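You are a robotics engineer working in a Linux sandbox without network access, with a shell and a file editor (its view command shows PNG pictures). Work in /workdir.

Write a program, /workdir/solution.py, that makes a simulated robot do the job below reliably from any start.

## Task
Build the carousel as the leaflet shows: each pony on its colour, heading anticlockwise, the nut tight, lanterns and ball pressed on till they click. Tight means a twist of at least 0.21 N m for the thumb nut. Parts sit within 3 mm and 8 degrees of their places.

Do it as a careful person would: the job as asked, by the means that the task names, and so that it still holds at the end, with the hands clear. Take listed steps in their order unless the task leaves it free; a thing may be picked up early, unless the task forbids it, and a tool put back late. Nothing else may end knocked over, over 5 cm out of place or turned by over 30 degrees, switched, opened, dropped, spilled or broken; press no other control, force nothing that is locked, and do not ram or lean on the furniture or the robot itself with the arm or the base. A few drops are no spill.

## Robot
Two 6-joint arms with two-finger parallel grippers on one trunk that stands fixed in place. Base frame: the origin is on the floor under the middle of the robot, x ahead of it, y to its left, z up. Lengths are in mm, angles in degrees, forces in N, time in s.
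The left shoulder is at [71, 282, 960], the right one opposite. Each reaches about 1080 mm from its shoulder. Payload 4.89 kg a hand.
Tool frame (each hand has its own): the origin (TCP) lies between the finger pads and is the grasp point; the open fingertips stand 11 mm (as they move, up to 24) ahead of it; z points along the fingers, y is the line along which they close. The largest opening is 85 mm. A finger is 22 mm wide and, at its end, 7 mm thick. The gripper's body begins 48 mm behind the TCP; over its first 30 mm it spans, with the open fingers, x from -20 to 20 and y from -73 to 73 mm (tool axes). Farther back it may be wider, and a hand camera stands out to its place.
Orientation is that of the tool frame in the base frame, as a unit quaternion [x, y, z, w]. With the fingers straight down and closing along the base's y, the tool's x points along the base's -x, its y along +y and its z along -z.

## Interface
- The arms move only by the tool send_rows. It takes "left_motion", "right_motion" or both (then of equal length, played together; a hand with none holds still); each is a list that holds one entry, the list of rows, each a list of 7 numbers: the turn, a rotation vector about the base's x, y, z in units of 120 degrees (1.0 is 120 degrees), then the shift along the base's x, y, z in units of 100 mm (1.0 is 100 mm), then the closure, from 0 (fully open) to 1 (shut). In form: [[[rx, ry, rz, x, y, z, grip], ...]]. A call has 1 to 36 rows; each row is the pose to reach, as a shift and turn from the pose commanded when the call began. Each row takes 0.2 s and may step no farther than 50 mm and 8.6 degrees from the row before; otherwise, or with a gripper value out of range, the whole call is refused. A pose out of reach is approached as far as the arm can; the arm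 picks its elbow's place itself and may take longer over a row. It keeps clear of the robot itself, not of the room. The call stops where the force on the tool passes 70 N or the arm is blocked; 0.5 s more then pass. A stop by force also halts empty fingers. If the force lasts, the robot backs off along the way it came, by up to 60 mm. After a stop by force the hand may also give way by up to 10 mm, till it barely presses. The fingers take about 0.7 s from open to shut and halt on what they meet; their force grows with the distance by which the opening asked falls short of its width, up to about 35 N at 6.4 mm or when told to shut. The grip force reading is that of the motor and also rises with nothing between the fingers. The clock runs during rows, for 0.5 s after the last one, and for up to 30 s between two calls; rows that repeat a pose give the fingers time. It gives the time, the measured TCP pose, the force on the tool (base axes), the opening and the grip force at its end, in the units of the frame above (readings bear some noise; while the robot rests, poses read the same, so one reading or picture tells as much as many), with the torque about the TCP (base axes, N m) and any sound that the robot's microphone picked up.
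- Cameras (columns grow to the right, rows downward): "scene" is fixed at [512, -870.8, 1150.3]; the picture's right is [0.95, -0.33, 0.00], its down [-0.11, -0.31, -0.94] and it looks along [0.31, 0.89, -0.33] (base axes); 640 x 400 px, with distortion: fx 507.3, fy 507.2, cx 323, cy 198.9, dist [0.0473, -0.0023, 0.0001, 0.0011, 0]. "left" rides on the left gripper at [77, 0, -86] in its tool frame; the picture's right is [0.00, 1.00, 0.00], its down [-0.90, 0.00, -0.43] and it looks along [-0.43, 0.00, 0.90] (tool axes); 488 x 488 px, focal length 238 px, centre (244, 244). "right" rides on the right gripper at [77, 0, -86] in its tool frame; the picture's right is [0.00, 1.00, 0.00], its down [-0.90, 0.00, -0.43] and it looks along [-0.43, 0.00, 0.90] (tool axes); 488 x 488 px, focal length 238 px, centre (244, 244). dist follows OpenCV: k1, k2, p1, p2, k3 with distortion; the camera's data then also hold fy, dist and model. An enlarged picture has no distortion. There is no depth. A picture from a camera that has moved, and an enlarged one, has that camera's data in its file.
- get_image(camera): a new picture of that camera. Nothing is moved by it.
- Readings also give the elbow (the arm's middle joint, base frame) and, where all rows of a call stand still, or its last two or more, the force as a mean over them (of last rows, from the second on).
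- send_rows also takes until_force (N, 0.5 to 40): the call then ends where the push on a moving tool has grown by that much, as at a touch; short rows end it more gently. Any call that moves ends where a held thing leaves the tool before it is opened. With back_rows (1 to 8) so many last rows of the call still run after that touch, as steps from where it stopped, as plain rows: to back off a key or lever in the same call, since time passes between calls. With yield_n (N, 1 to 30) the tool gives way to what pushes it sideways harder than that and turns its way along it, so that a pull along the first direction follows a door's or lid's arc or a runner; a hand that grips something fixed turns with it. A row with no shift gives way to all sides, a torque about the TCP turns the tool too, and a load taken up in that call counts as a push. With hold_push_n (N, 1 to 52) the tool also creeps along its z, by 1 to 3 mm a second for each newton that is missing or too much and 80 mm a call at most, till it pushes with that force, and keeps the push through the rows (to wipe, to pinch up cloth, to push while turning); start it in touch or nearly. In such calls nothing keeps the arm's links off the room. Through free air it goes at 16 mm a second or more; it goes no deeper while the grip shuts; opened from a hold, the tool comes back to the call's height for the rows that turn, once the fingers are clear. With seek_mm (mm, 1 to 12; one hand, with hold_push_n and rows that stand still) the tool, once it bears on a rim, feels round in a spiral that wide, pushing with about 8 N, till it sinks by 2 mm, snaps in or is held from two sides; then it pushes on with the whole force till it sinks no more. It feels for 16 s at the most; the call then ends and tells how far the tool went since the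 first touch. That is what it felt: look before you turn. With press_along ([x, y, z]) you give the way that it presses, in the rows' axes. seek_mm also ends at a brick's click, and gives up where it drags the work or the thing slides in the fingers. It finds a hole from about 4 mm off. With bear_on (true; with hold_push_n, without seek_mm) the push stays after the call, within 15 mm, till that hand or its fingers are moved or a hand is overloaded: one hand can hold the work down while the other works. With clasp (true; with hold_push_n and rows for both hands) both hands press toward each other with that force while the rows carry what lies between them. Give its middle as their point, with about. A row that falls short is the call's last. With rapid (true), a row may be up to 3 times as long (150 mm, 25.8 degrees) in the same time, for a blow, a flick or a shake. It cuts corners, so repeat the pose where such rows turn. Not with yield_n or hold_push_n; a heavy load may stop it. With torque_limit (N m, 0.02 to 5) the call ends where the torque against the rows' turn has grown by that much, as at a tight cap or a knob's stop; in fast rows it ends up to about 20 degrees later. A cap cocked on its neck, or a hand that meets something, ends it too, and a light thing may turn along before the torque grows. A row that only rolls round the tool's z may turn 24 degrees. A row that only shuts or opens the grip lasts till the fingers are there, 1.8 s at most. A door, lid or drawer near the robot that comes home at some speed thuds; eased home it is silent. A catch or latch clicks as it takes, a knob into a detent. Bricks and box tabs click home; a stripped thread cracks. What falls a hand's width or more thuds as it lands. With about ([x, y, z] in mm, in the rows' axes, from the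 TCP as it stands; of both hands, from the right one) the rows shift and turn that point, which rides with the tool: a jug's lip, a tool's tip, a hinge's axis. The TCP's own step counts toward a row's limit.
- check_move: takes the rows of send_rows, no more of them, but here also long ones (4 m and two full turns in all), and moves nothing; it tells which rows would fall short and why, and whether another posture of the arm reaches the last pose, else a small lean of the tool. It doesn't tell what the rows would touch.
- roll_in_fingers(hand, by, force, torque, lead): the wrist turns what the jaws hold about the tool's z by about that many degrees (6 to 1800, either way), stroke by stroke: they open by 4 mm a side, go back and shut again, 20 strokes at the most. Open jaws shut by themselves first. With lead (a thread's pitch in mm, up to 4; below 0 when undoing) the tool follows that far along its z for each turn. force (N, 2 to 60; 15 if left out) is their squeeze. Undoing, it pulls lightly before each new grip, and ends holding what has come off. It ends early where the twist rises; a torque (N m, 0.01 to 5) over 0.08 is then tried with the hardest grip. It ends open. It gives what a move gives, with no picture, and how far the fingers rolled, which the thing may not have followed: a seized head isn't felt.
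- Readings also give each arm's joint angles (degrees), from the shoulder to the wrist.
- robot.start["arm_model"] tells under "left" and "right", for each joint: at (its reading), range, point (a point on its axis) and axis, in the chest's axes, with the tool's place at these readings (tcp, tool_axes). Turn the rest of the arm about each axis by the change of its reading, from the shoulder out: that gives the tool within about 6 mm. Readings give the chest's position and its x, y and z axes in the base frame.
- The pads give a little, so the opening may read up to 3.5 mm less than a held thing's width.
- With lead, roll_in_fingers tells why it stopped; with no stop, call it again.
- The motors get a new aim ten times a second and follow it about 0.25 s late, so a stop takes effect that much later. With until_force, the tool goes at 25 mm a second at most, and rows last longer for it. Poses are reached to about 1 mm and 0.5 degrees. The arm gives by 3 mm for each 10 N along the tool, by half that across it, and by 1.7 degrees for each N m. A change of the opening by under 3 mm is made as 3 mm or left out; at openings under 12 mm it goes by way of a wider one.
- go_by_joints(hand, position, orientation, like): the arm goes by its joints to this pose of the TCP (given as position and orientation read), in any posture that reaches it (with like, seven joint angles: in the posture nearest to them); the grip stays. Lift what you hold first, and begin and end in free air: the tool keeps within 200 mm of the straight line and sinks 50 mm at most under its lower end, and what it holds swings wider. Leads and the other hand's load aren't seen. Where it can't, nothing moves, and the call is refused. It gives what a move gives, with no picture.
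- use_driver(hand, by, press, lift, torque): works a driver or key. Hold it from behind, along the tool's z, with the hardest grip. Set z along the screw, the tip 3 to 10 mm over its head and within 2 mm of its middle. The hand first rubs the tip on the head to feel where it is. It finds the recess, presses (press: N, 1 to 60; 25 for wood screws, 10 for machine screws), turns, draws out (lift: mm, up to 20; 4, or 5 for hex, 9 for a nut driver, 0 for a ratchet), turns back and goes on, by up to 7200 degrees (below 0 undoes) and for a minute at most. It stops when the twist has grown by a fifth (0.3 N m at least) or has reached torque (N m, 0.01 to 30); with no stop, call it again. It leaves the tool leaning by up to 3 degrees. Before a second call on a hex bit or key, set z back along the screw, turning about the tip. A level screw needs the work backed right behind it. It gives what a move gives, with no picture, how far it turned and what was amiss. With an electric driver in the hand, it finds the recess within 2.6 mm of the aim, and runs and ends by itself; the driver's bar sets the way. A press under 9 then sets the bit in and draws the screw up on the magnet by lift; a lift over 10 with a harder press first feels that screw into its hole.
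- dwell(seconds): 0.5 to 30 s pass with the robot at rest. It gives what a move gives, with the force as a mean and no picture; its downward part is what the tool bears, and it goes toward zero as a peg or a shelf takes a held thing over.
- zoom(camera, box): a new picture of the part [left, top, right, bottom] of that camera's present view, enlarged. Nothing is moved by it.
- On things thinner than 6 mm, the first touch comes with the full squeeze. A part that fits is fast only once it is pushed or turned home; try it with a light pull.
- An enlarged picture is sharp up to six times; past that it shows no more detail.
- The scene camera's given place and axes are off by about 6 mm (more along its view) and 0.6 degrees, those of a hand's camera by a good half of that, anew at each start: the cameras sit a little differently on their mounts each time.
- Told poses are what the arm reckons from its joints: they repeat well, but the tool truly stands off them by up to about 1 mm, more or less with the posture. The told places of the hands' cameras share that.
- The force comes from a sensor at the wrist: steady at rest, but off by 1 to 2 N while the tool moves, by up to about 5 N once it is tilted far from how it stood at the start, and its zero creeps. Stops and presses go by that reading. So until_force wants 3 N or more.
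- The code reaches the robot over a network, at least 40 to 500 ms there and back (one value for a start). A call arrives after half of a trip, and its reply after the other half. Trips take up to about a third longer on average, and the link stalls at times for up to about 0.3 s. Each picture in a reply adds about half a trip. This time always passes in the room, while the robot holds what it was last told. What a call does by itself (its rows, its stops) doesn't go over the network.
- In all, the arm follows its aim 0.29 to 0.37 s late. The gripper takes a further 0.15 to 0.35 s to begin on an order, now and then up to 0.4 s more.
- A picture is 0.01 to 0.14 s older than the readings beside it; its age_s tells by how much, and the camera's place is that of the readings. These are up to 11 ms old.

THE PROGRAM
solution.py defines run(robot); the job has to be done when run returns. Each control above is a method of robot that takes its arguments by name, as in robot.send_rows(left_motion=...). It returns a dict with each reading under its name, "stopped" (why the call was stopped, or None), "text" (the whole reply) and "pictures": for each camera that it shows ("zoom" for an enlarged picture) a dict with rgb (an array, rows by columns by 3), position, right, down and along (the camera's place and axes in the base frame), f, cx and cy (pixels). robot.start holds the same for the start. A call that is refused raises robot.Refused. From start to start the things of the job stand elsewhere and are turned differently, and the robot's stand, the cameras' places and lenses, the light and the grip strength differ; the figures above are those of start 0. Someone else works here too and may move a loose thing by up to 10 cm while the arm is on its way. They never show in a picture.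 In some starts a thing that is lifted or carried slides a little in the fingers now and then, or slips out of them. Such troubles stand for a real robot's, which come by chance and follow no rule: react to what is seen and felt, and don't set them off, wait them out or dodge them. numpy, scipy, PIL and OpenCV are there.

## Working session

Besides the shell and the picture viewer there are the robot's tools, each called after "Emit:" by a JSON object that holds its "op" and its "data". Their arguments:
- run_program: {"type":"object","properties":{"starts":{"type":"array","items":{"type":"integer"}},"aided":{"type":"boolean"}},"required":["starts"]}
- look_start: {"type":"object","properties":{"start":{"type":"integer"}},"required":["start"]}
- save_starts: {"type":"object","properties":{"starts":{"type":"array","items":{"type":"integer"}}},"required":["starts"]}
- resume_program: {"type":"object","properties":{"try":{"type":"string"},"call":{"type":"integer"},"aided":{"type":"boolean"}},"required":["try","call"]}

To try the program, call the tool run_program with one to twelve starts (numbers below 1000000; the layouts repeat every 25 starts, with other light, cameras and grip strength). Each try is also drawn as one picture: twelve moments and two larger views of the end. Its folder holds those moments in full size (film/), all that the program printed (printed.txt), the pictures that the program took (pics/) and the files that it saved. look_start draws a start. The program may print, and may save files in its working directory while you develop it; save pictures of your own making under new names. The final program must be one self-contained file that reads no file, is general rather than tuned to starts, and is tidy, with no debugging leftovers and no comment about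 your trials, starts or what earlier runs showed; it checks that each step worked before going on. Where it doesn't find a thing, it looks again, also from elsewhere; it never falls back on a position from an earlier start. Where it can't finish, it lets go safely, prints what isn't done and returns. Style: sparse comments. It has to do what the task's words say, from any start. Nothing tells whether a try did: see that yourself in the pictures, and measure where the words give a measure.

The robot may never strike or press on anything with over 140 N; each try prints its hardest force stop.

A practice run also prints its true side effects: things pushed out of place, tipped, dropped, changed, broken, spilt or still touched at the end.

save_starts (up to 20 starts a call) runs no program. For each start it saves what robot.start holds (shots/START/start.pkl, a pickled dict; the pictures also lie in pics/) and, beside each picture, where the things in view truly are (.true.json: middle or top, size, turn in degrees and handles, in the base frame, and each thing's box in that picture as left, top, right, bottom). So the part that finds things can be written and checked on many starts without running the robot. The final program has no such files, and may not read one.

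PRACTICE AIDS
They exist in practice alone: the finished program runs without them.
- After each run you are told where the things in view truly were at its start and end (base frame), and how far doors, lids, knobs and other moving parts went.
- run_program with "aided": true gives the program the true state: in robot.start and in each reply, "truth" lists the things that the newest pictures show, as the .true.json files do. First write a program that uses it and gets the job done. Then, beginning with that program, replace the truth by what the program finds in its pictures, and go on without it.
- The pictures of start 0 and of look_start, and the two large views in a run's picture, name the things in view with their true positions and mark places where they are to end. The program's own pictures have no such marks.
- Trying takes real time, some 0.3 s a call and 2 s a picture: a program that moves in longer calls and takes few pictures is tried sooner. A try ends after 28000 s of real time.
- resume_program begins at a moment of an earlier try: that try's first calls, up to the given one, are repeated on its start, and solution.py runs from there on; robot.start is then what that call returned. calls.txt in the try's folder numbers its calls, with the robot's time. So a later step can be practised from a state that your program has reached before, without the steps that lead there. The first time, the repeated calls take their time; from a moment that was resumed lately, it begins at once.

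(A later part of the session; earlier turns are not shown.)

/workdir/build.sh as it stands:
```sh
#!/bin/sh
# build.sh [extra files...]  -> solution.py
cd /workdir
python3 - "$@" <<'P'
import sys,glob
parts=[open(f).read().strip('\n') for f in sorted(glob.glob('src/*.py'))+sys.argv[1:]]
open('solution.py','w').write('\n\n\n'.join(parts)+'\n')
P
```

```bash
cd /workdir && cat src/50_arm.py src/55_planner.py
```

```text
# ---------------------------------------------------------------- an arm

class Trouble(Exception):
    """A step did not work out."""


def straight(start, end, step):
    """Poses on the straight way to `end`, at most `step` mm apart."""
    shift, spin = end[:3, 3] - start[:3, 3], rotvec(end[:3, :3] @ start[:3, :3].T)
    count = int(max(norm(shift) / step, norm(spin) / 6)) + 1
    t = np.arange(1, count + 1)[:, None] / count
    return pose(rotation(t * spin) @ start[:3, :3], start[:3, 3] + t * shift)


class Arm:
    def __init__(self, robot, name, side):
        self.robot, self.name, self.side = robot, name, side
        self.lens, self.partner, self.parked = Lens(), None, arm_body(home(side), side)
        self.opening, self.held, self.span, self.clicked = OPEN, None, 0, False
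        self.read(robot.start)

    def read(self, reply):
        R = Rotation.from_quat(reply[self.name + '_orientation']).as_matrix()
        self.pose, self.width = pose(R, reply[self.name + '_position']), reply[self.name + '_width']
        self.force = np.array(reply[self.name + '_contact_force'])
        self.torque = np.array(reply[self.name + '_wrist_torque'])
        self.clicked |= any(sound in reply.get('text', '').partition('heard')[2] for sound in ('snap', 'click'))

    @property
    def holding(self):
        return abs(self.width - self.span) < 4

    @property
    def body(self):
        return arm_body(self.pose, self.side)

    def play(self, poses, **options):
        """Goes through tool poses, one to a row. Returns why it was stopped, if it was."""
        base = self.pose
        for first in range(0, len(poses), 20):
            batch = np.array(poses[first:first + 20])
            rows = np.column_stack([rotvec(batch[:, :3, :3] @ base[:3, :3].T) / 120, (batch[:, :3, 3] - base[:3, 3]) / 100,
                                    np.full(len(batch), 1 - self.opening / OPEN)])
            reply = self.robot.send_rows(**{self.name + '_motion': [rows.tolist()]}, **options)
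            self.read(reply)
            base = batch[-1]
            if reply['stopped']:
                return reply['stopped']
            if not options and norm(self.pose[:3, 3] - base[:3, 3]) > 15 + 0.5 * norm(self.force):
                return f'the {self.name} arm fell short'
        return None

    def follow(self, poses):
        stopped = self.play([*poses, poses[-1], poses[-1]])
        if stopped:
            self.play([self.pose] * 2)
            raise Trouble(stopped)

    def move(self, target, step=12):
        self.follow(straight(self.pose, target, step))

    def near(self, target, distance, angle=2.5):
        return norm((self.pose - target)[:3, 3]) < distance and norm(rotvec(self.pose[:3, :3] @ target[:3, :3].T)) < angle

    def settle(self, target):
        self.move(target)
        if not self.near(target, 1.2):
            self.move(target)
        if not self.near(target, 3):
            raise Trouble(f'the {self.name} arm fell short')

    def feel(self, target, force=4, step=5):
        """Goes toward a pose till the tool meets something. Tells whether it did."""
        return bool(self.play([*straight(self.pose, target, step), target], until_force=force))

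    def press(self, force, seek=None):
        """Pushes straight down with a force; with `seek`, feels that far round for a hole first."""
        self.play([self.pose] * 2, hold_push_n=force, press_along=[0, 0, -1], **({'seek_mm': seek} if seek else {}))

    def ease_off(self):
        for _ in range(4):
            if self.force[2] > 3:
                self.play([shifted(self.pose, 0.4 * self.force[2] * UP)] * 3)

    def grip(self, opening):
        if opening != self.opening:
            self.opening = opening
            self.play([self.pose] * 4)

    def roll(self, angle, torque):
        """Screws down what is between the open fingers, till it takes this twist."""
        self.read(self.robot.roll_in_fingers(hand=self.name, by=angle, force=20, torque=torque, lead=PITCH))

    def twist(self):
        """The torque against a clockwise turn, as a mean of readings at rest."""
        return np.mean([self.robot.dwell(seconds=0.5)[self.name + '_wrist_torque'][2] for _ in range(3)])

    def view(self, picture):
        held = [self.partner.held.copy().put(self.partner.held.pose)] if self.partner.held else []
        return View(picture, self.lens, self.width, self.partner.body, *held)

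    def zoom(self, left, top, size):
        box = [int(left), int(top), int(left + size), int(top + size)]
        return self.robot.zoom(camera=self.name, box=box)['pictures']['zoom']

    def look(self, point, field):
        """An enlarged view, `field` mm wide, around a point."""
        p = apply(inverse(self.pose @ CAMERA @ self.lens.offset), point)
        scale = FOCAL / max(p[2], 30)
        size = int(np.clip(field * scale, PIXELS / 6 + 1, PIXELS))
        return self.view(self.zoom(*np.clip(PIXELS / 2 + scale * p[:2] - size / 2, 0, PIXELS - size), size))

    def look_around(self):
        """The camera's whole view at twice its resolution."""
        half = PIXELS // 2
        tiles = [[self.zoom(left, top, half) for left in (0, half)] for top in (0, half)]
        rgb = np.vstack([np.hstack([tile['rgb'] for tile in row]) for row in tiles])
        return self.view({**tiles[0][0], 'rgb': rgb})
# ---------------------------------------------------------------- planning grips and ways

STAND_OFF, HOVER, MARGIN = 80.0, 16.0, 16.0
RETREAT = np.array([0, 10, 22, 36, 55, STAND_OFF])[:, None]
Holds = namedtuple('Holds', 'poses quality width opening')
Plan = namedtuple('Plan', 'merit arm part holds pick rest')


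def side_grips(part, leans):
    tip, (low, high) = tip_reach(part.width), part.band
    band = np.linspace(low, high, 15)[:, None] * UP
    poses, quality = [], []
    for lean, level, depth in grid(leans, [-12, -8, -4, 0, 2.5, 5, 9], [3.5, 5.5, 8, 11, 16]):
        R = turn(Y, lean) @ DOWN
        x, _, z = R @ [[-11, 11], [0, 0], [tip, tip]]
        poses.append(pose(R, [depth - x.max() if lean < 0 else -depth - x.min(), 0,
                              low + level - z.min() if abs(lean) <= 90 else high - level - z.max()]))
        x, _, z = apply(inverse(poses[-1]), band).T
        covered = ramp(np.minimum.reduce([11 - abs(x), tip - z, z + 8]), -0.5, 5).mean() * (high - low)
        quality.append(min(covered / min(high - low, 18), 1))
    return np.array(poses), np.array(quality)


def end_grips(part):
    roll, shift, depth = grid([90, -90], [-4, 0, 4], [3.5, 5.5, 8, 11]).T
    R = turn(Y, 90.0) @ turn(UP, roll)
    poses = backed(pose(R, part.height / 2 * UP + shift[:, None] * Y), tip_reach(part.height) - depth[:, None])
    return poses, 0.9 * ramp(depth, -0.5, 5) - 0.02 * abs(shift)


def knob_grips(part, leans, depths):
    yaw, lean, depth = grid(range(0, 360, 15), leans, depths).T
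    R = turn(UP, yaw) @ turn(Y, lean) @ DOWN
    quality = 0.55 + 0.3 * ramp(abs(heading(yaw)[:, 1]), 0.1, 0.6) + 0.01 * depth - 0.003 * abs(lean)
    return backed(pose(R, np.mean(part.band) * UP), tip_reach(part.width) - depth[:, None]), quality


def grips(part, slack, anyhow=False, endwise=False):
    """Tool poses in a part's frame, and how surely each holds it; unless `anyhow`, those fit for mounting it."""
    if endwise:
        poses, quality = end_grips(part)
    elif part.keyed:
        poses, quality = knob_grips(part, *(range(-105, 106, 15), (4.5, 9, 15)) if anyhow else (range(-49, 50, 7), (9, 15)))
    else:
        poses, quality = side_grips(part, range(-168, 180, 12) if anyhow else range(-70, 85, 7))
    width = part.height if endwise else part.width
    keep = (quality > 0.25) & (sphere_gaps(poses, hand_spheres(width + 8), [part.copy().put(np.eye(4))], 2) > 1.5)
    return Holds(poses[keep], quality[keep] + slack / 30, width, width + slack)


def equivalents(part, T, flips=False):
    """Poses in which a part looks the same as at T: spun all round if it stands, in finer steps if it lies."""
    angles = np.arange(0, 360, 360.0 if part.keyed else 15.0)
    if abs(T[2, 2]) < 0.6 and not part.keyed:
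        angles = azimuth(T[2]) + grid([0, 180], [0, -4, 4, -8, 8, -14, 14, -22, 22, -32, 32, -45, 45]).sum(1)
    spins = T @ pose(turn(UP, angles))
    return np.vstack([spins, spins @ pose(turn(X, 180), part.height * UP)]) if flips and part.reversible else spins


def sphere_gaps(poses, spheres, things, beyond, side=None):
    """For each pose, the least gap between the things and spheres that ride on it; with a side, that arm's too."""
    radii = np.r_[spheres[:, 3], [LINK_RADIUS] * 8 if side else []]
    flat, least = poses.reshape(-1, 4, 4), []
    for batch in np.array_split(flat, 1 + len(flat) * len(radii) // 40000):
        centres = spheres[:, :3] @ batch[:, :3, :3].transpose(0, 2, 1) + batch[:, None, :3, 3]
        if side:
            centres = np.hstack([centres, solve_arm(batch, side)[2]])
        gaps = [thing.gaps(centres.reshape(-1, 3), np.tile(radii, len(batch)), beyond) for thing in things]
        least.append(np.min(gaps, 0).reshape(len(batch), len(radii)).min(1))
    return np.concatenate(least).reshape(poses.shape[:-2])


def padded_hand(width, rough=False):
    """The hand's spheres, enlarged behind the fingers; or, roughly, the few that touch things first."""
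    spheres = hand_spheres(width)
    spheres[:, 3] += 3 * (spheres[:, 2] < -15)
    return spheres[np.unique(np.argmax(spheres[:, :3] @ directions(40).T + spheres[:, 3:], 0))] if rough else spheres


def ease(arm, poses, things, width, opening, lift, rough=False):
    """How easily an arm gets its open hand to these poses and lifts a part from them; -inf if not at all."""
    things, rises = [*things, arm.partner.parked], np.linspace(0, lift, 2 + int(lift / 20))[:, None] * UP
    ways = [(opening, backed(poses[:, None], RETREAT[:1] if rough else RETREAT)),
            (width, shifted(poses[:, None], rises[-1:] if rough else rises))]
    spare, roll, _ = solve_arm(np.hstack([way for _, way in ways]), arm.side)
    room = np.where(spare.min(1) > 2, 8.0, 0)
    for gap, way in ways:
        some = room > 1
        if some.any():
            room[some] = np.minimum(room[some], sphere_gaps(way[some], padded_hand(gap, rough), things, 8, arm.side).min(1))
    merit = 0.6 * np.sqrt(ramp(room, 1, 8)) + 0.4 * np.sqrt(ramp(spare.min(1), 2, 30)) - 0.0004 * abs(roll[:, 0])
    return np.where(room > 1, merit, -np.inf)


class Options:
    """Tool poses, by grip and by the part's turn about its axis, at which a part may be taken or left.

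    Their merits start as quick upper bounds and are made exact when they matter.
    """

    def __init__(self, arms, places, holds, things, lift):
        self.arms, self.holds, self.poses = arms, holds, places[None] @ holds.poses[:, None]
        self.terms = things, holds.width, holds.opening, lift
        rough = [ease(arm, self.poses.reshape(-1, 4, 4), *self.terms, rough=True) for arm in arms]
        self.merit = np.reshape(rough, (len(arms), *self.poses.shape[:2]))
        self.exact = np.isinf(self.merit)

    def refine(self, k, grip):
        merit, exact = self.merit[k, grip], self.exact[k, grip]
        if exact[merit.argmax()]:
            return False
        rows = np.argsort(np.where(exact, np.inf, -merit))[:min(4, np.sum(~exact))]
        merit[rows], exact[rows] = ease(self.arms[k], self.poses[grip, rows], *self.terms), True
        return True


def choose(*options, least=-1.0):
    """The merit and the arm of the best grip that suits all the options, and the tool's pose at the first."""
    first = options[0]
    total = first.holds.quality + sum(each.merit.max(2) for each in options)
    while total.max() > least:
        k, grip = np.unravel_index(total.argmax(), total.shape)
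        if not any(each.refine(k, grip) for each in options):
            return total.max(), first.arms[k], first.poses[grip, first.merit[k, grip].argmax()]
        total[k, grip] = first.holds.quality[grip] + sum(each.merit[k, grip].max() for each in options)
    return None


def paced(poses, room):
    """Picks rows from a finely drawn way; the last is repeated, so that the corner is not cut."""
    shifts = norm(np.diff(poses[:, :3, 3], axis=0), axis=1)
    turns = norm(rotvec(poses[1:, :3, :3] @ poses[:-1, :3, :3].transpose(0, 2, 1)), axis=1)
    step = np.clip(room[:len(shifts)], 9, 40)
    clock = np.cumsum(np.maximum(shifts / step, turns / np.minimum(6, 2 + step / 4)))
    return poses[[*np.searchsorted(clock, np.arange(1, clock[-1])) + 1, -1, -1]]


def route(arm, target, things):
    """Rows that take an arm and what it holds to a pose, clear of the things; slow where it is tight."""
    things, spheres = [*things, arm.partner.body], padded_hand(max(arm.width, arm.opening))
    if arm.held:
        points = apply(arm.held.local, arm.held.points[::1 + len(arm.held.points) // 250])
        spheres = np.vstack([spheres, np.column_stack([points, np.zeros(len(points))])])
    ends = np.array([arm.pose, target])
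    tight = sphere_gaps(ends, spheres, things, MARGIN, arm.side) - 1
    reach = min(0, solve_arm(arm.pose, arm.side)[0] - 1)
    nearby = [shifted(backed(ends, back), rise * UP) for back, rise in grid([0, 50, 110], [0, 35, 75, 120])]
    nodes = configuration(np.vstack(nearby), arm.side)
    random = np.random.default_rng(int(norm(ends) * 1000))
    noise = random.normal([-30, 0, 70, 0, 0, 0], [70, 70, 60, 18, 18, 40], (120, 6)) * np.linspace(0.3, 1.4, 120)[:, None]
    nodes = np.vstack([nodes, nodes[0] + random.uniform(-0.3, 1.3, (120, 1)).clip(0, 1) * (nodes[1] - nodes[0]) + noise])

    def span(a, b):
        return norm((b - a) * [1, 1, 1, 3, 3, 1.7], axis=-1)

    def free(way):
        poses = tool_pose(way, arm.side)
        wanted = np.minimum(MARGIN, (tight + 0.1 * np.maximum(span(way[:, None], nodes[:2]) - 40, 0)).min(1))
        return ((solve_arm(poses, arm.side)[0] >= reach) & (abs(way[:, 5]) < 175)
                & (sphere_gaps(poses, spheres, things, MARGIN, arm.side) >= wanted))

    def passable(a, b):
        way = np.linspace(a, b, 2 + int(span(a, b) / 10))
        return free(way[::5]).all() and free(way).all()

    queue, left = [(0, 0, [0])], {0, 1, *np.flatnonzero(free(nodes))}
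    while queue:
        _, length, path = heapq.heappop(queue)
        if path[-1] not in left or len(path) > 1 and not passable(*nodes[path[-2:]]):
            continue
        if path[-1] == 1:
            legs = [tool_pose(np.linspace(a, b, 3 + int(span(a, b) / 4)), arm.side) for a, b in zip(nodes[path], nodes[path[1:]])]
            return np.vstack([paced(leg, sphere_gaps(leg[::3], spheres, things, 45, arm.side).repeat(3)) for leg in legs])
        left.remove(path[-1])
        for k in left:
            so_far = length + span(nodes[path[-1]], nodes[k]) + 40
            heapq.heappush(queue, (so_far + 1.5 * span(nodes[k], nodes[1]), so_far, path + [k]))
    raise Trouble('no free way was found')


def resting(part, R, spot):
    return pose(R, spot - R @ part.centre * [1, 1, 0] - (part.points @ R[2]).min() * UP)


def better(*plans):
    return max(filter(None, plans), key=lambda plan: plan.merit, default=None)


class Planner:
    SLACKS, GOOD = (14, 8), 1.9

    def __init__(self, bench, arms):
        self.bench, self.arms = bench, arms

    def taking(self, part, holds, without=()):
        places = equivalents(part, part.pose, flips=True)
        return Options(self.arms, places, holds, self.bench.things(part, *without), part.rise)

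    def leaving(self, part, holds, goal, travel=0):
        return Options(self.arms, equivalents(part, goal), holds, self.bench.things(part), travel + HOVER)

    def placing(self, arm, goal, travel=0, spin=True):
        """The goal, spun about its axis as suits the arm and the part that it holds; and the opening to use."""
        part = arm.held
        places = equivalents(part, goal, flips=True) if spin else goal[None]
        for slack in *self.SLACKS, 5:
            holds = Holds(inverse(part.local)[None], np.zeros(1), arm.span, arm.span + slack)
            found = choose(Options([arm], places, holds, self.bench.things(part), travel + HOVER))
            if found:
                return found[2] @ part.local, holds.opening
        return None

    def from_above(self, part, depth, back, opening):
        """An arm, and its most upright pose from a mounted part's middle, `back` mm before a point `depth` mm in its top."""
        point = apply(part.pose, (part.height - depth) * UP)
        arms = sorted(self.arms, key=lambda arm: norm(point - arm_base(arm.side)))
        swerve, twist = grid([0, -40, 40], [0, -90, 90]).T
        for lean, arm in itertools.product(np.arange(0, 60, 3.0), arms):
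            toward = azimuth(point - arm_base(arm.side))
            poses = backed(pose(turn(heading(toward + swerve - 90), lean) @ turn(UP, toward + twist) @ DOWN, point), back)
            merit = ease(arm, poses, self.bench.things(part), opening, opening, 0)
            if np.isfinite(merit.max()):
                return arm, shifted(poses[merit.argmax()], -part.middle)
        raise Trouble(f'the top of the {part.name} cannot be reached')

    def direct(self, parts, arrivals):
        """The best way to take one of these like parts and leave it at the goal in one grip."""
        best = None
        for leaving in arrivals:
            for part in parts:
                found = choose(self.taking(part, leaving.holds), leaving, least=best.merit if best else -1)
                if found:
                    best = Plan(*found[:2], part, leaving.holds, found[2], None)
            if best:
                break
        return best

    def rest_poses(self, part):
        """Poses in which a part may be set down for a while."""
        upright = turn(UP, np.arange(0, 360, 45.0 if part.keyed else 360))
        lying = turn(UP, np.array([180.0, 135, 225, 90, 270])) @ turn(Y, part.lies) if part.lies else []
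        return [resting(part, R, spot) for spot in self.bench.free_spots(part) for R in (*upright, *lying)]

    def any_holds(self, part, slacks):
        kinds = (False, True) if part.lies and abs(part.pose[2, 2]) < 0.6 else (False,)
        return [grips(part, slack, anyhow=True, endwise=endwise) for slack in slacks for endwise in kinds]

    def regrip(self, part, arrivals=None, slacks=SLACKS):
        """A way to set a part down out of the way, or so that it can be carried to the goal from there."""
        before, best = part.pose, None
        for holds in self.any_holds(part, slacks):
            taking = self.taking(part, holds)
            for rest in self.rest_poses(part) if choose(taking) else []:
                found = choose(taking, self.leaving(part, holds, rest), least=best.merit if best else -1)
                onward = found and arrivals and self.direct([part.put(rest)], arrivals)
                part.put(before)
                if found and (onward or not arrivals):
                    merit = min(found[0], onward.merit if onward else np.inf)
                    best = better(best, Plan(merit, found[1], part, holds, found[2], rest))
                    if merit > self.GOOD + 0.35:
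                        return best
            if best:
                break
        return best

    def blockers(self, part, slacks):
        """Loose parts that have to be moved before this one can be gripped."""
        near = [other for other in self.bench.loose() if other.local is not None and other is not part]
        near = sorted(near, key=lambda other: norm(other.middle - part.middle))[:5]
        for holds in self.any_holds(part, slacks):
            free = choose(self.taking(part, holds, near))
            if free:
                for other in near[::-1]:
                    fewer = [each for each in near if each is not other]
                    near = fewer if choose(self.taking(part, holds, fewer), least=free[0] - 0.25) else near
                return near
        return []

    def next_move(self, parts, goal, travel):
        """What to pick up next so that one of these like parts gets to the goal."""
        name, parts = parts[0].name, [part for part in parts if part.local is not None]
        if not parts:
            raise Trouble(f'the {name} was not found')
        arrivals = [self.leaving(parts[0], grips(parts[0], slack), goal, travel) for slack in self.SLACKS]
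        best = self.direct(parts, arrivals)
        for slacks in self.SLACKS, (5,):
            for part in parts:
                if not best or best.merit < self.GOOD:
                    best = better(best, self.regrip(part, arrivals, slacks))
            for part in parts:
                for other in self.blockers(part, slacks) if not best else []:
                    best = best or self.regrip(other)
            if best:
                return best
        raise Trouble(f'the {name} cannot be reached')
```

```bash
cd /workdir && cat src/60_survey.py src/70_handling.py
```

```text
# ---------------------------------------------------------------- looking about

class Lookout:
    """Moves the arms about, and keeps what is known of the bench up to date."""

    # camera places over the board, for the left hand; the right one takes their mirror images
    EYES = [(-150, 130), (-170, 420), (-20, 330), (-20, 150), (-120, 520), (-260, 0)]

    def __init__(self, robot):
        self.robot, self.bench, self.arms = robot, Bench(), [Arm(robot, 'left', 1), Arm(robot, 'right', -1)]
        self.arms[1].partner, self.arms[0].partner = self.arms
        self.random = np.random.default_rng(0)

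    def obstacles(self, arm):
        return self.bench.things(arm.held) if self.bench.board.local is not None else []

    def go(self, arm, target):
        if not arm.near(target, 3):
            self.park(arm.partner)
            arm.follow(route(arm, target, self.obstacles(arm)))

    def park(self, arm):
        """Takes an arm out of the other's way; with a part in its fingers it stays over the board."""
        target = home(arm.side)
        if arm.held:
            spots = apply(self.bench.board.pose, grid([-90, -130], arm.side * np.array([340, 280]), [190, 240]))
            spins = turn(UP, np.arange(0, 360, 30.0)) @ arm.pose[:3, :3]
            poses = np.array([pose(R, spot - R @ apply(arm.held.local, arm.held.centre)) for spot in spots for R in spins])
            target = poses[np.argmax(solve_arm(poses, arm.side)[0].clip(max=20) + 0.01 * poses[:, 1, 2] * -arm.side)]
        if not arm.near(target, 10, 10):
            arm.follow(route(arm, target, self.obstacles(arm)))

    def aim(self, arm, point, distance, yaw, tilt=0, toward=None):
        """Takes a camera to `distance` from a point, with the hand leaning as reach demands. Tells whether it could."""
        toward = azimuth(point - arm_base(arm.side)) if toward is None else toward
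        R = turn(heading(toward - 90), np.arange(tilt, 50, 4.0)) @ turn(UP, yaw) @ DOWN
        poses = pose(R, point - R @ (CAMERA[:3, 3] + distance * unit([-0.35, 0, 0.94])))
        room = sphere_gaps(poses, padded_hand(OPEN), [*self.obstacles(arm), self.bench.deck], 30, arm.side)
        fine = poses[(solve_arm(poses, arm.side)[0] > 4) & (room > 25)]
        if len(fine):
            self.go(arm, fine[0])
            arm.grip(OPEN)
        return len(fine) > 0

    def fit_deck(self, views, spread, reaches, point=np.zeros(3)):
        """Fits the carousel to views; if it agrees, sets the deck upright so that this point of it keeps its place."""
        bench, carousel = self.bench, self.bench.carousel()
        score = fit(views, carousel, bench.scenery(), spread, reaches)
        if score > SEEN:
            R = turn(UP, azimuth(carousel.pose[:3, 0]))
            x, y, _ = apply(carousel.pose, point) - R @ point
            bench.deck.put(pose(R, [x, y, bench.deck.pose[2, 3]]))
        return score

    def find_deck(self):
        """Finds the deck wherever it stands."""
        for x, y, arm in itertools.product([560, 480], [200, 330, 60], [arm for arm in self.arms if not arm.held]):
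            self.go(arm, pose(turn(Y, -20) @ DOWN, [x, arm.side * y, 1090]))
            view = arm.look_around()
            if spot_deck(view, self.bench.deck) > 0.2 if self.bench.board.local is None else self.follow_deck(view):
                return
        raise Trouble('the deck was not found')

    def follow_deck(self, view):
        """Looks for the deck, with all that is on it, round the place where it stood."""
        bench, known, carousel = self.bench, self.bench.deck.pose, self.bench.carousel()
        middle, places = carousel.middle, [known]
        yaws = turn(UP, np.arange(-180, 180, 10.0)) @ known[:3, :3]
        for T in guesses(view, carousel, [bench.leaflet], middle, 150, yaws, 3):
            ray = apply(T, carousel.centre) - view.eye
            places.append(shifted(T, ray * (known - T)[2, 3] / ray[2]))
        results = []
        for T in places:
            bench.deck.put(T)
            results.append((self.fit_deck([view], [12, 12, 1, 0.3, 0.3, 6], [12, 8, 4, 2.5, 1.5]), bench.deck.pose))
        score, T = max(results, key=lambda result: result[0])
        bench.deck.put(T if score > SEEN else known)
        return score > SEEN

    def deck_views(self, arm):
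        """Views of the bare deck from several sides, and where each has its spots."""
        bench, views, marks = self.bench, [], []
        toward = azimuth(bench.deck.pose[:3, 3] - arm_base(arm.side))
        for tilt, swerve, twist in (15, 0, 0), (22, 0, 75), (22, 0, -75), (35, -35 * arm.side, 0):
            if self.aim(arm, bench.deck.pose[:3, 3], 390, toward + swerve + twist, tilt, toward + swerve):
                view, seen = arm.look(bench.deck.pose[:3, 3], 240), deck()
                if spot_deck(view, seen) > 0.15:
                    balance_colours([view], seen) if not views else None
                    if fit([view], seen, [], [5, 5, 10, 0.5, 0.5, 3], [4, 2, 1]) > SEEN:
                        views.append(view)
                        marks.append(view.local(apply(seen.pose, SPOT_RING * heading(np.array([*SPOTS.values()], float)))))
                        bench.deck.put(pose(turn(UP, azimuth(seen.pose[:3, 0])), seen.pose[:3, 3]))
        return views, marks

    def calibrate(self, arm):
        """Returns what the camera's place was found from: its views, their marks and the deck."""
        for _ in range(4):
            views, marks = self.deck_views(arm)
            if len(views) >= 3:
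                balance_colours(views, self.bench.deck)
                T, miss = calibrate(views, self.bench.deck, marks)
                if miss < 1.5:
                    self.bench.deck.put(T)
                    return views, deck().put(T), marks
            arm.lens.offset = np.eye(4)
            self.find_deck()
        raise Trouble('the deck could not be measured')

    def touch_board(self, arm):
        """The height of the deck's top, from where this arm's fingertips meet the board; None if that fails."""
        bench = self.bench
        poses = pose(DOWN, np.array(bench.free_spots(bench.nut)) + (tip_reach(0) + 5) * UP)
        merit = ease(arm, poses, bench.things(), 0, 0, 30)
        if np.isinf(merit.max()):
            return None
        arm.grip(0)
        self.go(arm, shifted(poses[merit.argmax()], 20 * UP))
        arm.feel(poses[merit.argmax()])
        touched = arm.feel(shifted(arm.pose, -11 * UP), step=1)
        level = arm.pose[2, 3] - tip_reach(0) + DECK_HEIGHT
        arm.move(shifted(arm.pose, 20 * UP))
        return level if touched and abs(level - bench.deck.pose[2, 3]) < 4 else None

    def check_deck(self, arm, point=np.zeros(3)):
        view = arm.look(apply(self.bench.deck.pose, point / 2), 280)
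        if self.fit_deck([view], [3, 3, 1, 0.3, 0.3, 2], [5, 2.5, 1.2, 0.8], point) < SEEN:
            raise Trouble('the deck is not where it was')

    def watch_deck(self, arm):
        """Checks the deck from afar, which is less exact than what is known if it has not moved."""
        known = self.bench.deck.pose
        self.check_deck(arm)
        if norm(self.bench.deck.pose[:3, 3] - known[:3, 3]) < 4:
            self.bench.deck.put(known)

    def look_over(self, arm, eye):
        board, (x, y) = self.bench.board.pose, eye + self.random.uniform(-20, 20, 2)
        return [arm.look_around()] if self.aim(arm, apply(board, [x, y * arm.side, 346]), 0, azimuth(board[:3, 0])) else []

    def overview(self, arm):
        return [view for eye in self.EYES[:3] for view in self.look_over(arm, eye)]

    def survey(self):
        bench, sights, views = self.bench, [], []
        self.find_deck()
        bench.lay_out()
        for arm in self.arms:
            sights.append(self.calibrate(arm))
            views += self.overview(arm)
        bench.set_level(bench.deck.pose[2, 3])
        bench.fit_fixtures(views)
        self.take_stock(views, bench.parts)
        levels = []
        for arm, sight in zip(self.arms[::-1], sights[::-1]):
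            levels.append(calibrate(*sight, self.touch_board(arm))[0][2, 3])
        bench.set_level(np.mean(levels))

    def take_stock(self, views, parts):
        """Finds these parts in the views; for any that are missing, looks from other places too."""
        self.bench.scan(views, parts)
        for arm, eye in itertools.product(self.arms, self.EYES[3:]):
            missing = [part for part in parts if part.local is None]
            if missing:
                self.bench.scan(self.look_over(arm, eye), missing)
# ---------------------------------------------------------------- picking up and putting down

def nearest_match(part, T, old):
    """Of the poses in which a part looks the same as at T, the one nearest to an old pose."""
    if part.keyed:
        return T
    if part.reversible and T[:3, 2] @ old[:3, 2] < 0:
        T = T @ pose(turn(X, 180), part.height * UP)
    return pose(swing(old[:3, 2], T[:3, 2]) @ old[:3, :3], T[:3, 3])


class Handler(Lookout):
    def __init__(self, robot):
        super().__init__(robot)
        self.planner = Planner(self.bench, self.arms)

    def look_again(self, arm, part):
        """Measures a loose part anew from where the arm stands."""
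        bench, before = self.bench, part.pose
        view = arm.look(part.middle, 2 * part.radius + 50)
        score, T = bench.sighting([view], part, part.middle, 18)
        level = apply(before, part.points)[:, 2].min()
        close = fit([view], part, bench.things(part), [4, 4, 4, 4, 4, 8], [4, 2.5, 1.5, 1],
                    floor=lambda points: points[:, 2] - level, least=0.5)
        if close > 0.9 * max(score, SEEN):
            T = part.pose
        elif score < SEEN:
            part.put(before)
            raise Trouble(f'the {part.name} is not where it was')
        part.put(T if part is bench.canopy else nearest_match(part, T, before))

    def look_in_hand(self, arm):
        """Measures how the held part sits in the fingers. Tells whether it could be made out."""
        part = arm.held
        if not arm.holding:
            raise Trouble(f'the {part.name} is not in the fingers')
        view, held, others = arm.look(part.middle, 2 * part.radius + 25), part.pose, self.bench.things(part)
        axes, pivot = arm.pose[:3, :3], apply(arm.pose, [0, 0, 15])
        best = fit([view], part, others, [0.8, 1, 0.8, 1, 2.5, 1], [3, 1.5, 1, 0.7], axes), part.pose
        twists = [0, 15, -15, 30, -30] + [45, -45, 60, -60, 75, -75, 90, -90] * part.keyed
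        for slide, twist in [(7, 0), *((0, twist) for twist in twists)]:
            if best[0] < 0.45:
                part.put(shifted(turned(held, turn(axes[:, 1], twist), pivot), slide * unit(axes[:, 2] - UP)))
                score = fit([view], part, others, [4, 1.5, 4, 2, 8, 2], [4, 2.5, 1.5, 1, 0.7], axes)
                best = max(best, (score - 0.12, part.pose), key=lambda result: result[0])
        part.put(inverse(arm.pose) @ (best[1] if best[0] > SEEN else held), arm)
        return best[0] > SEEN

    def pick(self, plan):
        """Returns False, with the part left alone, if a close look shows that the plan does not suit."""
        arm, part, target, (_, _, width, opening) = plan.arm, plan.part, plan.pick, plan.holds
        arm.grip(opening)
        for _ in range(3):
            self.go(arm, backed(target, STAND_OFF))
            before = part.pose
            self.look_again(arm, part)
            target = nearest_match(part, part.pose, before) @ inverse(before) @ target
            others = self.bench.things(part)
            if np.isinf(ease(arm, shifted(target, UP)[None], others, width, opening, part.rise)):
                return False
            if norm(backed(target, STAND_OFF)[:3, 3] - arm.pose[:3, 3]) < 15:
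                break
        arm.move(backed(target, 50), 16)
        arm.settle(backed(target, 24))
        if arm.feel(target, 5):
            if norm(arm.pose[:3, 3] - target[:3, 3]) > 4:
                arm.move(backed(arm.pose, STAND_OFF))
                raise Trouble(f'something is in the way of the {part.name}')
            arm.move(shifted(arm.pose, 1.2 * UP))
        arm.grip(0)
        centred = arm.pose @ pose(p=apply(inverse(arm.pose), target[:3, 3])[1] * Y)
        arm.held, arm.span = part.put(inverse(centred) @ part.pose, arm), width
        self.lift(arm)
        self.look_in_hand(arm)
        return True

    def lift(self, arm):
        """Raises the held part till it is clear of what it may stand on."""
        x, y, z = apply(inverse(self.bench.deck.pose), arm.held.middle)
        threaded = np.hypot(x, y) < 12
        arm.move(shifted(arm.pose, (arm.held.rise + threaded * max(ROD_LENGTH + arm.held.height / 2 - z, 0)) * UP), 7)

    def release(self, arm, opening):
        arm.ease_off()
        part, arm.held = arm.held, None
        part.put(part.pose)
        arm.grip(opening)
        arm.move(backed(arm.pose, STAND_OFF), 14)

    def set_down(self, arm, rest):
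        part, placing = arm.held, self.planner.placing(arm, rest)
        if not placing:
            return self.put_aside(arm)
        rest, opening = placing
        self.go(arm, shifted(rest, HOVER * UP) @ inverse(part.local))
        self.look_in_hand(arm)
        arm.move(shifted(rest, 5 * UP) @ inverse(part.local))
        arm.feel(shifted(arm.pose, -12 * UP), 3, 1)
        self.release(arm, opening)
        part.put(rest)

    def put_aside(self, arm):
        part = arm.held
        as_held = [resting(part, part.pose[:3, :3], spot) for spot in self.bench.free_spots(part)]
        for rest in *self.planner.rest_poses(part), *as_held:
            if self.planner.placing(arm, rest):
                return self.set_down(arm, rest)
        raise Trouble(f'there is no place for the {part.name}')

    def fetch(self, parts, place, travel):
        """Gets one of these like parts into a grip that suits its place on the deck. Returns the arm."""
        for _ in range(10):
            goal = self.bench.deck.pose @ place
            for arm in self.arms:
                if arm.held in parts and self.planner.placing(arm, goal, travel):
                    return arm
                if arm.held:
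                    self.put_aside(arm)
            plan = self.planner.next_move([part for part in parts if part.carrier is None], goal, travel)
            if self.pick(plan) and plan.rest is not None:
                self.set_down(plan.arm, plan.rest)
        raise Trouble('no grip was found')
```

```bash
cd /workdir && cat src/80_job.py; cat dev/log.py dev/e3.py res.sh
```

```text
# ---------------------------------------------------------------- building

Step = namedtuple('Step', 'name parts place travel insert fasten', defaults=[None])
PROBES = np.vstack([np.zeros((2, 3)), 2 * heading(np.arange(0, 360, 90.0))])
TWIST = 0.3


class Builder(Handler):
    def steps(self):
        """The leaflet's steps. Within a step, the far side of the deck comes first."""
        bench, level = self.bench, 0
        far = bench.deck.pose[0, :3]

        def on_rod(part, level, fasten=None):
            return Step(part.name, [part], pose(p=level * UP), ROD_LENGTH - level, self.lower, fasten)

        for drum in bench.drums:
            yield on_rod(drum, level)
            level += drum.height
        for number, angle in enumerate(sorted(STUDS, key=lambda angle: -far @ heading(angle)), 1):
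            place = around(angle, STUD_RING)
            yield Step(f'lantern {number}', bench.lanterns, place, STUD_HEIGHT, self.press_on, self.push_home)
        for part, angle in sorted(zip(bench.ponies, SPOTS.values()), key=lambda pair: -far @ heading(pair[1])):
            yield Step(part.name, [part], around(angle, SPOT_RING) @ pose(turn(UP, 90.0)), TENON_HEIGHT, self.slot_in)
        for part in bench.canopy, bench.collar:
            yield on_rod(part, level)
            level += part.height
        yield on_rod(bench.nut, level + THREAD, self.tighten)
        yield on_rod(bench.ball, ROD_LENGTH - BALL_SOCKET, self.push_home)

    def over(self, arm, place, height):
        return shifted(self.bench.deck.pose @ place, height * UP) @ inverse(arm.held.local)

    def height(self, arm, place):
        return (arm.held.pose - self.bench.deck.pose @ place)[2, 3]

    def line_up(self, arm, step):
        """Holds the part over its place, by sight. Returns the place, spun as suits the arm, and the opening to use."""
        deck, part, height, place = self.bench.deck, arm.held, step.travel + HOVER, None
        for _ in range(5):
            kept = place is not None and self.planner.placing(arm, deck.pose @ place, step.travel, spin=False)
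            placing = kept or self.planner.placing(arm, deck.pose @ step.place, step.travel)
            if not placing:
                break
            place = inverse(deck.pose) @ placing[0]
            if kept and arm.near(self.over(arm, place, height), 4):
                return place, placing[1]
            self.go(arm, self.over(arm, place, height))
            if not self.look_in_hand(arm) and part.keyed:
                break
            if part is self.bench.canopy:
                self.watch_deck(arm.partner)
            else:
                self.check_deck(arm, place[:3, 3] + step.travel * UP)
        raise Trouble(f'the {part.name} does not line up')

    def lower(self, arm, place):
        """Lowers the held part to its place, feeling for the hole wherever it catches."""
        for _ in range(8):
            arm.feel(shifted(arm.pose, -(self.height(arm, place) + 3) * UP), 4, 2)
            caught = self.height(arm, place)
            if caught > 2.5:
                arm.press(7)
                arm.ease_off()
            if self.height(arm, place) > max(caught - 2, 2.5):
                arm.press(8, seek=5)
            if self.height(arm, place) < 2.5:
                return
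        raise Trouble(f'the {arm.held.name} does not go down')

    def slot_in(self, arm, place):
        """A pony would tip if it were dragged, so it is lifted between tries."""
        for aside in PROBES:
            arm.settle(shifted(self.over(arm, place, TENON_HEIGHT + 4), aside))
            arm.feel(shifted(self.over(arm, place, -4), aside), 3, 1.2)
            if self.height(arm, place) < TENON_HEIGHT / 2:
                return
            arm.move(shifted(arm.pose, (TENON_HEIGHT + 6 - self.height(arm, place)) * UP))
            if not self.look_in_hand(arm):
                break
            self.check_deck(arm, place[:3, 3] + TENON_HEIGHT * UP)
        raise Trouble(f'the {arm.held.name} does not go on')

    def press_on(self, arm, place):
        for force in 8, 8, 15:
            if not arm.clicked:
                arm.press(force, seek=5 if self.height(arm, place) > 4 else None)
        if not arm.clicked and self.height(arm, place) > 4:
            raise Trouble(f'the {arm.held.name} does not go on')

    def close_in(self, arm, part, hold, gap):
        """Takes a hand to `gap` mm before a pose that is given from a mounted part's middle, by sight."""
        if not arm.near(shifted(hold, part.middle), 10, 10):
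            self.go(arm, backed(shifted(hold, part.middle), 45))
            self.check_deck(arm, part.local[:3, 3])
        arm.settle(backed(shifted(hold, part.middle), gap))

    def push_home(self, part):
        """Presses on a part's top with the shut fingers till it clicks."""
        arm, hold = self.planner.from_above(part, part.width / 2, part.width / 2 + tip_reach(0), 0)
        self.park(arm.partner)
        arm.grip(0)
        self.close_in(arm, part, hold, 8)
        arm.clicked, top = False, shifted(hold, part.middle)
        arm.feel(shifted(top, -2 * UP), 4, 1)
        while not arm.clicked and arm.force[2] < 50 and (top - arm.pose)[2, 3] < 6:
            arm.play([shifted(arm.pose, -3 * UP)] * 3)
        arm.move(backed(arm.pose, 50))
        if not arm.clicked:
            raise Trouble(f'the {part.name} does not click')

    def thread_left(self, arm, nut):
        """Measures how far the nut is above the collar."""
        bench, place = self.bench, nut.local
        self.check_deck(arm, place[:3, 3])
        seen = nut.copy().put(nut.pose)
        if fit([arm.look(nut.middle, 70)], seen, bench.things(nut), [0.5, 0.5, 2, 0.5, 0.5, 0.5], [3, 1.5, 1]) > SEEN:
            nut.put(shifted(place, (seen.pose - nut.pose)[2, 3] * UP), bench.deck)
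        return (nut.local - bench.collar.local)[2, 3] - bench.collar.height

    def takes_twist(self, arm):
        """Turns the nut on in small steps, and tells whether it bears the twist that is wanted."""
        opening, zero, tight = arm.opening, arm.twist(), False
        arm.grip(0)
        for _ in range(25):
            tight = arm.torque[2] - zero > TWIST - 0.03 and arm.twist() - zero > TWIST - 0.03
            if tight:
                break
            arm.play([arm.pose @ pose(turn(UP, 2.0))] * 3)
        arm.grip(opening)
        return tight

    def tighten(self, nut):
        opening = nut.width + 14
        arm, hold = self.planner.from_above(nut, 5.5, tip_reach(nut.width) - 8, opening)
        arm.grip(opening)
        self.close_in(arm, nut, hold, 0)
        left = self.thread_left(arm, nut)
        for _ in range(8):
            self.close_in(arm, nut, hold, 0)
            arm.roll(np.clip(360 * (left + 1.5) / PITCH, 120, 720), TWIST)
            nut.put(shifted(nut.local, -np.clip(left, 0, PITCH) * UP), self.bench.deck)
            left = self.thread_left(arm, nut)
            if left < 1.5:
                self.close_in(arm, nut, hold, 0)
                if self.takes_twist(arm):
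                    return arm.move(backed(arm.pose, 50))
        raise Trouble('the nut does not get tight')

    def mount(self, arm, step):
        part = arm.held
        place, opening = self.line_up(arm, step)
        arm.settle(self.over(arm, place, step.travel + 4))
        arm.clicked = False
        step.insert(arm, place)
        self.release(arm, opening)
        part.put(place, self.bench.deck)
        part.fast = arm.clicked and step.fasten == self.push_home
        if not self.in_place([arm.look(part.middle, 2 * part.radius + 50)], part):
            raise Trouble(f'the {part.name} is not in its place')

    def sight_on_post(self, views, part, place, heights):
        """How well a part is seen over its place at the best of these heights, and its pose there."""
        bench, results = self.bench, []
        for height in heights:
            T = shifted(bench.deck.pose @ place, height * UP)
            showing = [view for view in views if view.holds(view.project(part.put(T).middle))]
            showing.sort(key=lambda view: norm(view.eye - part.middle))
            score = fit(showing[:3], part, bench.things(part), [2, 2, 3, 3, 3, 3], [3, 1.5, 1]) if showing else 0
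            results.append((score * (norm(part.middle - apply(T, part.centre)) < 5), part.pose))
        return max(results, key=lambda result: result[0])

    def in_place(self, views, part):
        place = part.local
        score, _ = self.sight_on_post(views, part, place, [0])
        part.put(place, self.bench.deck)
        return score > SEEN

    def back_off(self, arm):
        arm.ease_off()
        if arm.held and arm.holding:
            self.lift(arm)
        if arm.held and not arm.holding:
            arm.held.put(None)
            arm.held = None
        if not arm.held and arm.opening == 0 and arm.width > 5:
            arm.grip(min(arm.width + 12, OPEN))

    def recover(self, step, unsure):
        """Empties the hands and looks at everything anew. `unsure` are the parts let go at the step's place."""
        bench = self.bench
        for arm in self.arms:
            self.back_off(arm)
        self.find_deck()
        for arm in self.arms:
            if arm.held:
                self.put_aside(arm)
        views = [view for arm in self.arms for view in self.overview(arm)]
        for part in unsure:
            if not part.fast and not self.in_place(views, part):
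                part.put(None)
        loose = bench.loose()
        for part in [part for part in step.parts if part.local is None][:1]:
            score, T = self.sight_on_post(views, part, step.place, np.linspace(step.travel, 0, 2 + int(step.travel / 6)))
            part.put(T if score > 0.45 else None)
            loose = [other for other in loose if other is not part or part.local is None]
        self.take_stock(views, loose)

    def carry_out(self, step):
        parts = [part for part in step.parts if part.carrier is not self.bench.deck]

        def mounted():
            return [part for part in parts if part.carrier is self.bench.deck]

        for attempt in range(7):
            try:
                if attempt:
                    self.recover(step, mounted())
                if not mounted():
                    self.mount(self.fetch(parts, step.place, step.travel), step)
                for part in mounted():
                    if step.fasten and not part.fast:
                        step.fasten(part)
                        part.fast = True
                return True
            except (Trouble, self.robot.Refused) as trouble:
                print(f'{step.name}: {trouble}')
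        return False

    def let_go(self, arm):
        """Puts down what a hand still holds, and takes the hand away."""
        for action in self.back_off, lambda arm: arm.held and self.put_aside(arm), self.park:
            try:
                action(arm)
            except (Trouble, self.robot.Refused) as trouble:
                print(f'{arm.name} hand: {trouble}')

    def build(self):
        """Returns the names of the steps that are not done."""
        try:
            self.survey()
        except (Trouble, self.robot.Refused) as trouble:
            print(trouble)
            return ['all steps']
        steps = list(self.steps())
        while steps and self.carry_out(steps[0]):
            steps.pop(0)
        return [step.name for step in steps]


def run(robot):
    builder = Builder(robot)
    undone = builder.build()
    for arm in builder.arms:
        builder.let_go(arm)
    print('Not done: ' + ', '.join(undone) if undone else 'The carousel is built.')
# dev only: logging, state saving
import pickle as _pk, time as _tm, base64 as _b64, sys as _sys
np.set_printoptions(precision=1,suppress=True,linewidth=200)
class Counter:
    def __init__(s,r,n0=0): s._r=r; s.n=n0; s.t=r.start['t']; s.start=r.start; s.Refused=r.Refused
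    def __getattr__(s,k):
        f=getattr(s._r,k)
        def g(**kw):
            s.n+=1; r=f(**kw); s.t=r.get('t',s.t)
            ex=[l for l in r['text'].split('\n') if l.strip() and not l.startswith(('stopped','t:','left_','right_','chest','left joints','right joints','pictures','hardest'))]
            if ex and k not in('zoom','get_image'): LOG('   !!',' / '.join(ex)[:300])
            return r
        return g
_C=[None]; _F=open('log.txt','w')
def LOG(*a,show=False):
    print(f'[{_C[0].n} {_C[0].t:.0f}]',*a,file=_F,flush=True)
    if show: print(f'[{_C[0].n} {_C[0].t:.0f}]',*a,flush=True)
def state(job):
    b=job.bench; f=lambda t:(t.local, None if t.carrier is None else 'deck' if t.carrier is b.deck else t.carrier.name)
    return {'board':b.board.local,'leaflet':b.leaflet.local,'deck':b.deck.local,'parts':[f(p) for p in b.parts],'lens':[(a.lens.offset,a.lens.balance,a.opening) for a in job.arms],'n':_C[0].n,'fast':[p.fast for p in b.parts]}
def save(job,tag=''):
    _pk.dump(state(job),open(f'state{_C[0].n}.pkl','wb')); LOG('STATE',tag)
def restore(job,S):
    b=job.bench; b.board.put(S['board']); b.leaflet.put(S['leaflet']); b.deck.put(S['deck'])
    C={None:None,'deck':b.deck,'left':job.arms[0],'right':job.arms[1]}
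    for p,(T,c) in zip(b.parts,S['parts']):
        p.put(T,C[c])
        if c in('left','right'): C[c].held=p; C[c].span=round(C[c].width+0.4)
    for p,f in zip(b.parts,S.get('fast',[p.name=='lantern' and p.carrier is b.deck for p in b.parts])): p.fast=f
    for a,(o,bal,op) in zip(job.arms,S['lens']): a.lens.offset,a.lens.balance,a.opening=o,bal,op
def _wrap(cls,name,after):
    f=getattr(cls,name)
    def g(s,*a,**k):
        pre=after(s,a,k,None,None) if after.__code__.co_argcount==5 else None
        t=_tm.process_time()
        r=f(s,*a,**k)
        (after(s,a,k,r,pre if pre is not None else 0) if after.__code__.co_argcount==5 else after(s,a,k,r)); return r
    setattr(cls,name,g)
def _d(A,B): return f'{(A[:3,3]-B[:3,3])} {rotvec(A[:3,:3]@B[:3,:3].T)}'
def _play(s,a,k,r): LOG(f'  {s.name[0]} play {len(a[0])} {k or ""} at {s.pose[:3,3]} err {s.pose[:3,3]-a[0][-1][:3,3]} f {s.force} w {s.width}',(r or '')[:90])
_wrap(Arm,'play',_play)
_fit0=fit
def fit(views,thing,others,spread,reaches,*a,**k):
    T=thing.pose; r=_fit0(views,thing,others,spread,reaches,*a,**k)
    if _sys._getframe(1).f_code.co_name!='sighting':
        LOG(f' fit {_sys._getframe(1).f_code.co_name} {thing.name} {r:.2f} {_d(thing.pose,T)}')
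        if KEEP: _pk.dump(([(v.told,(v.rgb*255).astype(np.uint8),v.focal,v.middle,v.lens.offset,v.lens.balance,[h.pose for h in v.hands],v.width) for v in views],thing.name,T,thing.pose,state(_J[0])),open(f'fit{_C[0].n}.pkl','wb')) if len(views)==1 else None
    return r
KEEP=True; _J=[None]
_v0=View.__init__
def _vi(s,picture,lens,width,*b): _v0(s,picture,lens,width,*b); s.width=width
View.__init__=_vi
def _sight(s,a,k,r):
    if _sys._getframe(2).f_code.co_name!='scan': LOG(f' sighting {a[1].name} {r[0]:.2f}', r[1] is not None and (apply(r[1],a[1].centre),r[1][:3,2]))
_wrap(Bench,'sighting',_sight)
def _plan(s,a,k,r):
    p=a[0]; G=inverse(p.part.pose)@p.pick if not r else inverse(p.part.local)
    LOG(f'PICK {p.part.name} {p.arm.name} merit {p.merit:.2f} open {p.holds.opening:.0f}/{p.holds.width:.0f} {'STAGE' if p.rest is not None else ''} ok {r} lean {angle_between(G[:3,2],-UP)*np.sign(G[2,0]+1e-9):.0f} tcp {G[:3,3]}')
_wrap(Handler,'pick',_plan)
_wrap(Arm,'twist',lambda s,a,k,r: LOG(f' twist {r:.3f}'))
_wrap(Arm,'roll',lambda s,a,k,r: LOG(f' roll {a} f {s.force}'))
_wrap(Builder,'thread_left',lambda s,a,k,r: LOG(f' thread_left {r:.2f} deck {s.bench.deck.pose[:2,3]} {azimuth(s.bench.deck.pose[:3,0]):.1f}'))
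_wrap(Builder,'release',lambda s,a,k,r: LOG(f' released'))
def _ins(s,a,k,r): LOG(f' INSERT {a[0].held.name} h {s.height(a[0],a[1]):.1f} click {a[0].clicked}')
for _n in ('lower','slot_in','press_on'): _wrap(Builder,_n,_ins)
def begin(robot,S=None):
    _C[0]=robot=Counter(robot,S['n'] if S else 0); job=_J[0]=Builder(robot)
    if S: restore(job,S)
    return robot,job
def run(robot):
    robot,job=begin(robot,globals().get('STATE')); b=job.bench
    if b.deck.local is None:
        job.survey(); save(job,'survey'); LOG([p.name for p in b.parts if p.local is None],b.deck.pose[:3,3],show=True)
    for k,step in enumerate(job.steps()):
        if any(p.carrier is b.deck and norm(apply(p.local,p.centre)-apply(step.place,p.centre))<10 for p in step.parts): continue
        if not job.carry_out(step):
            LOG('GIVE UP',step.name,show=True)
            if not globals().get('GO_ON'): break
        save(job,step.name)
    for arm in job.arms: job.let_go(arm)
    LOG('end',sum(p.fast for p in b.parts),show=True)
#!/bin/sh
# res.sh RUN CALL extra.py : build a solution that resumes with the saved state
python3 - "$1" "$2" <<'P'
import sys,base64
d=open(f'/workdir/runs/{sys.argv[1]}/state{sys.argv[2]}.pkl','rb').read()
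open('/tmp/state.py','w').write(f"STATE=_pk.loads(_b64.b64decode({base64.b64encode(d)!r}))\n")
P
cd /workdir; ./build.sh dev/log.py /tmp/state.py $3
```

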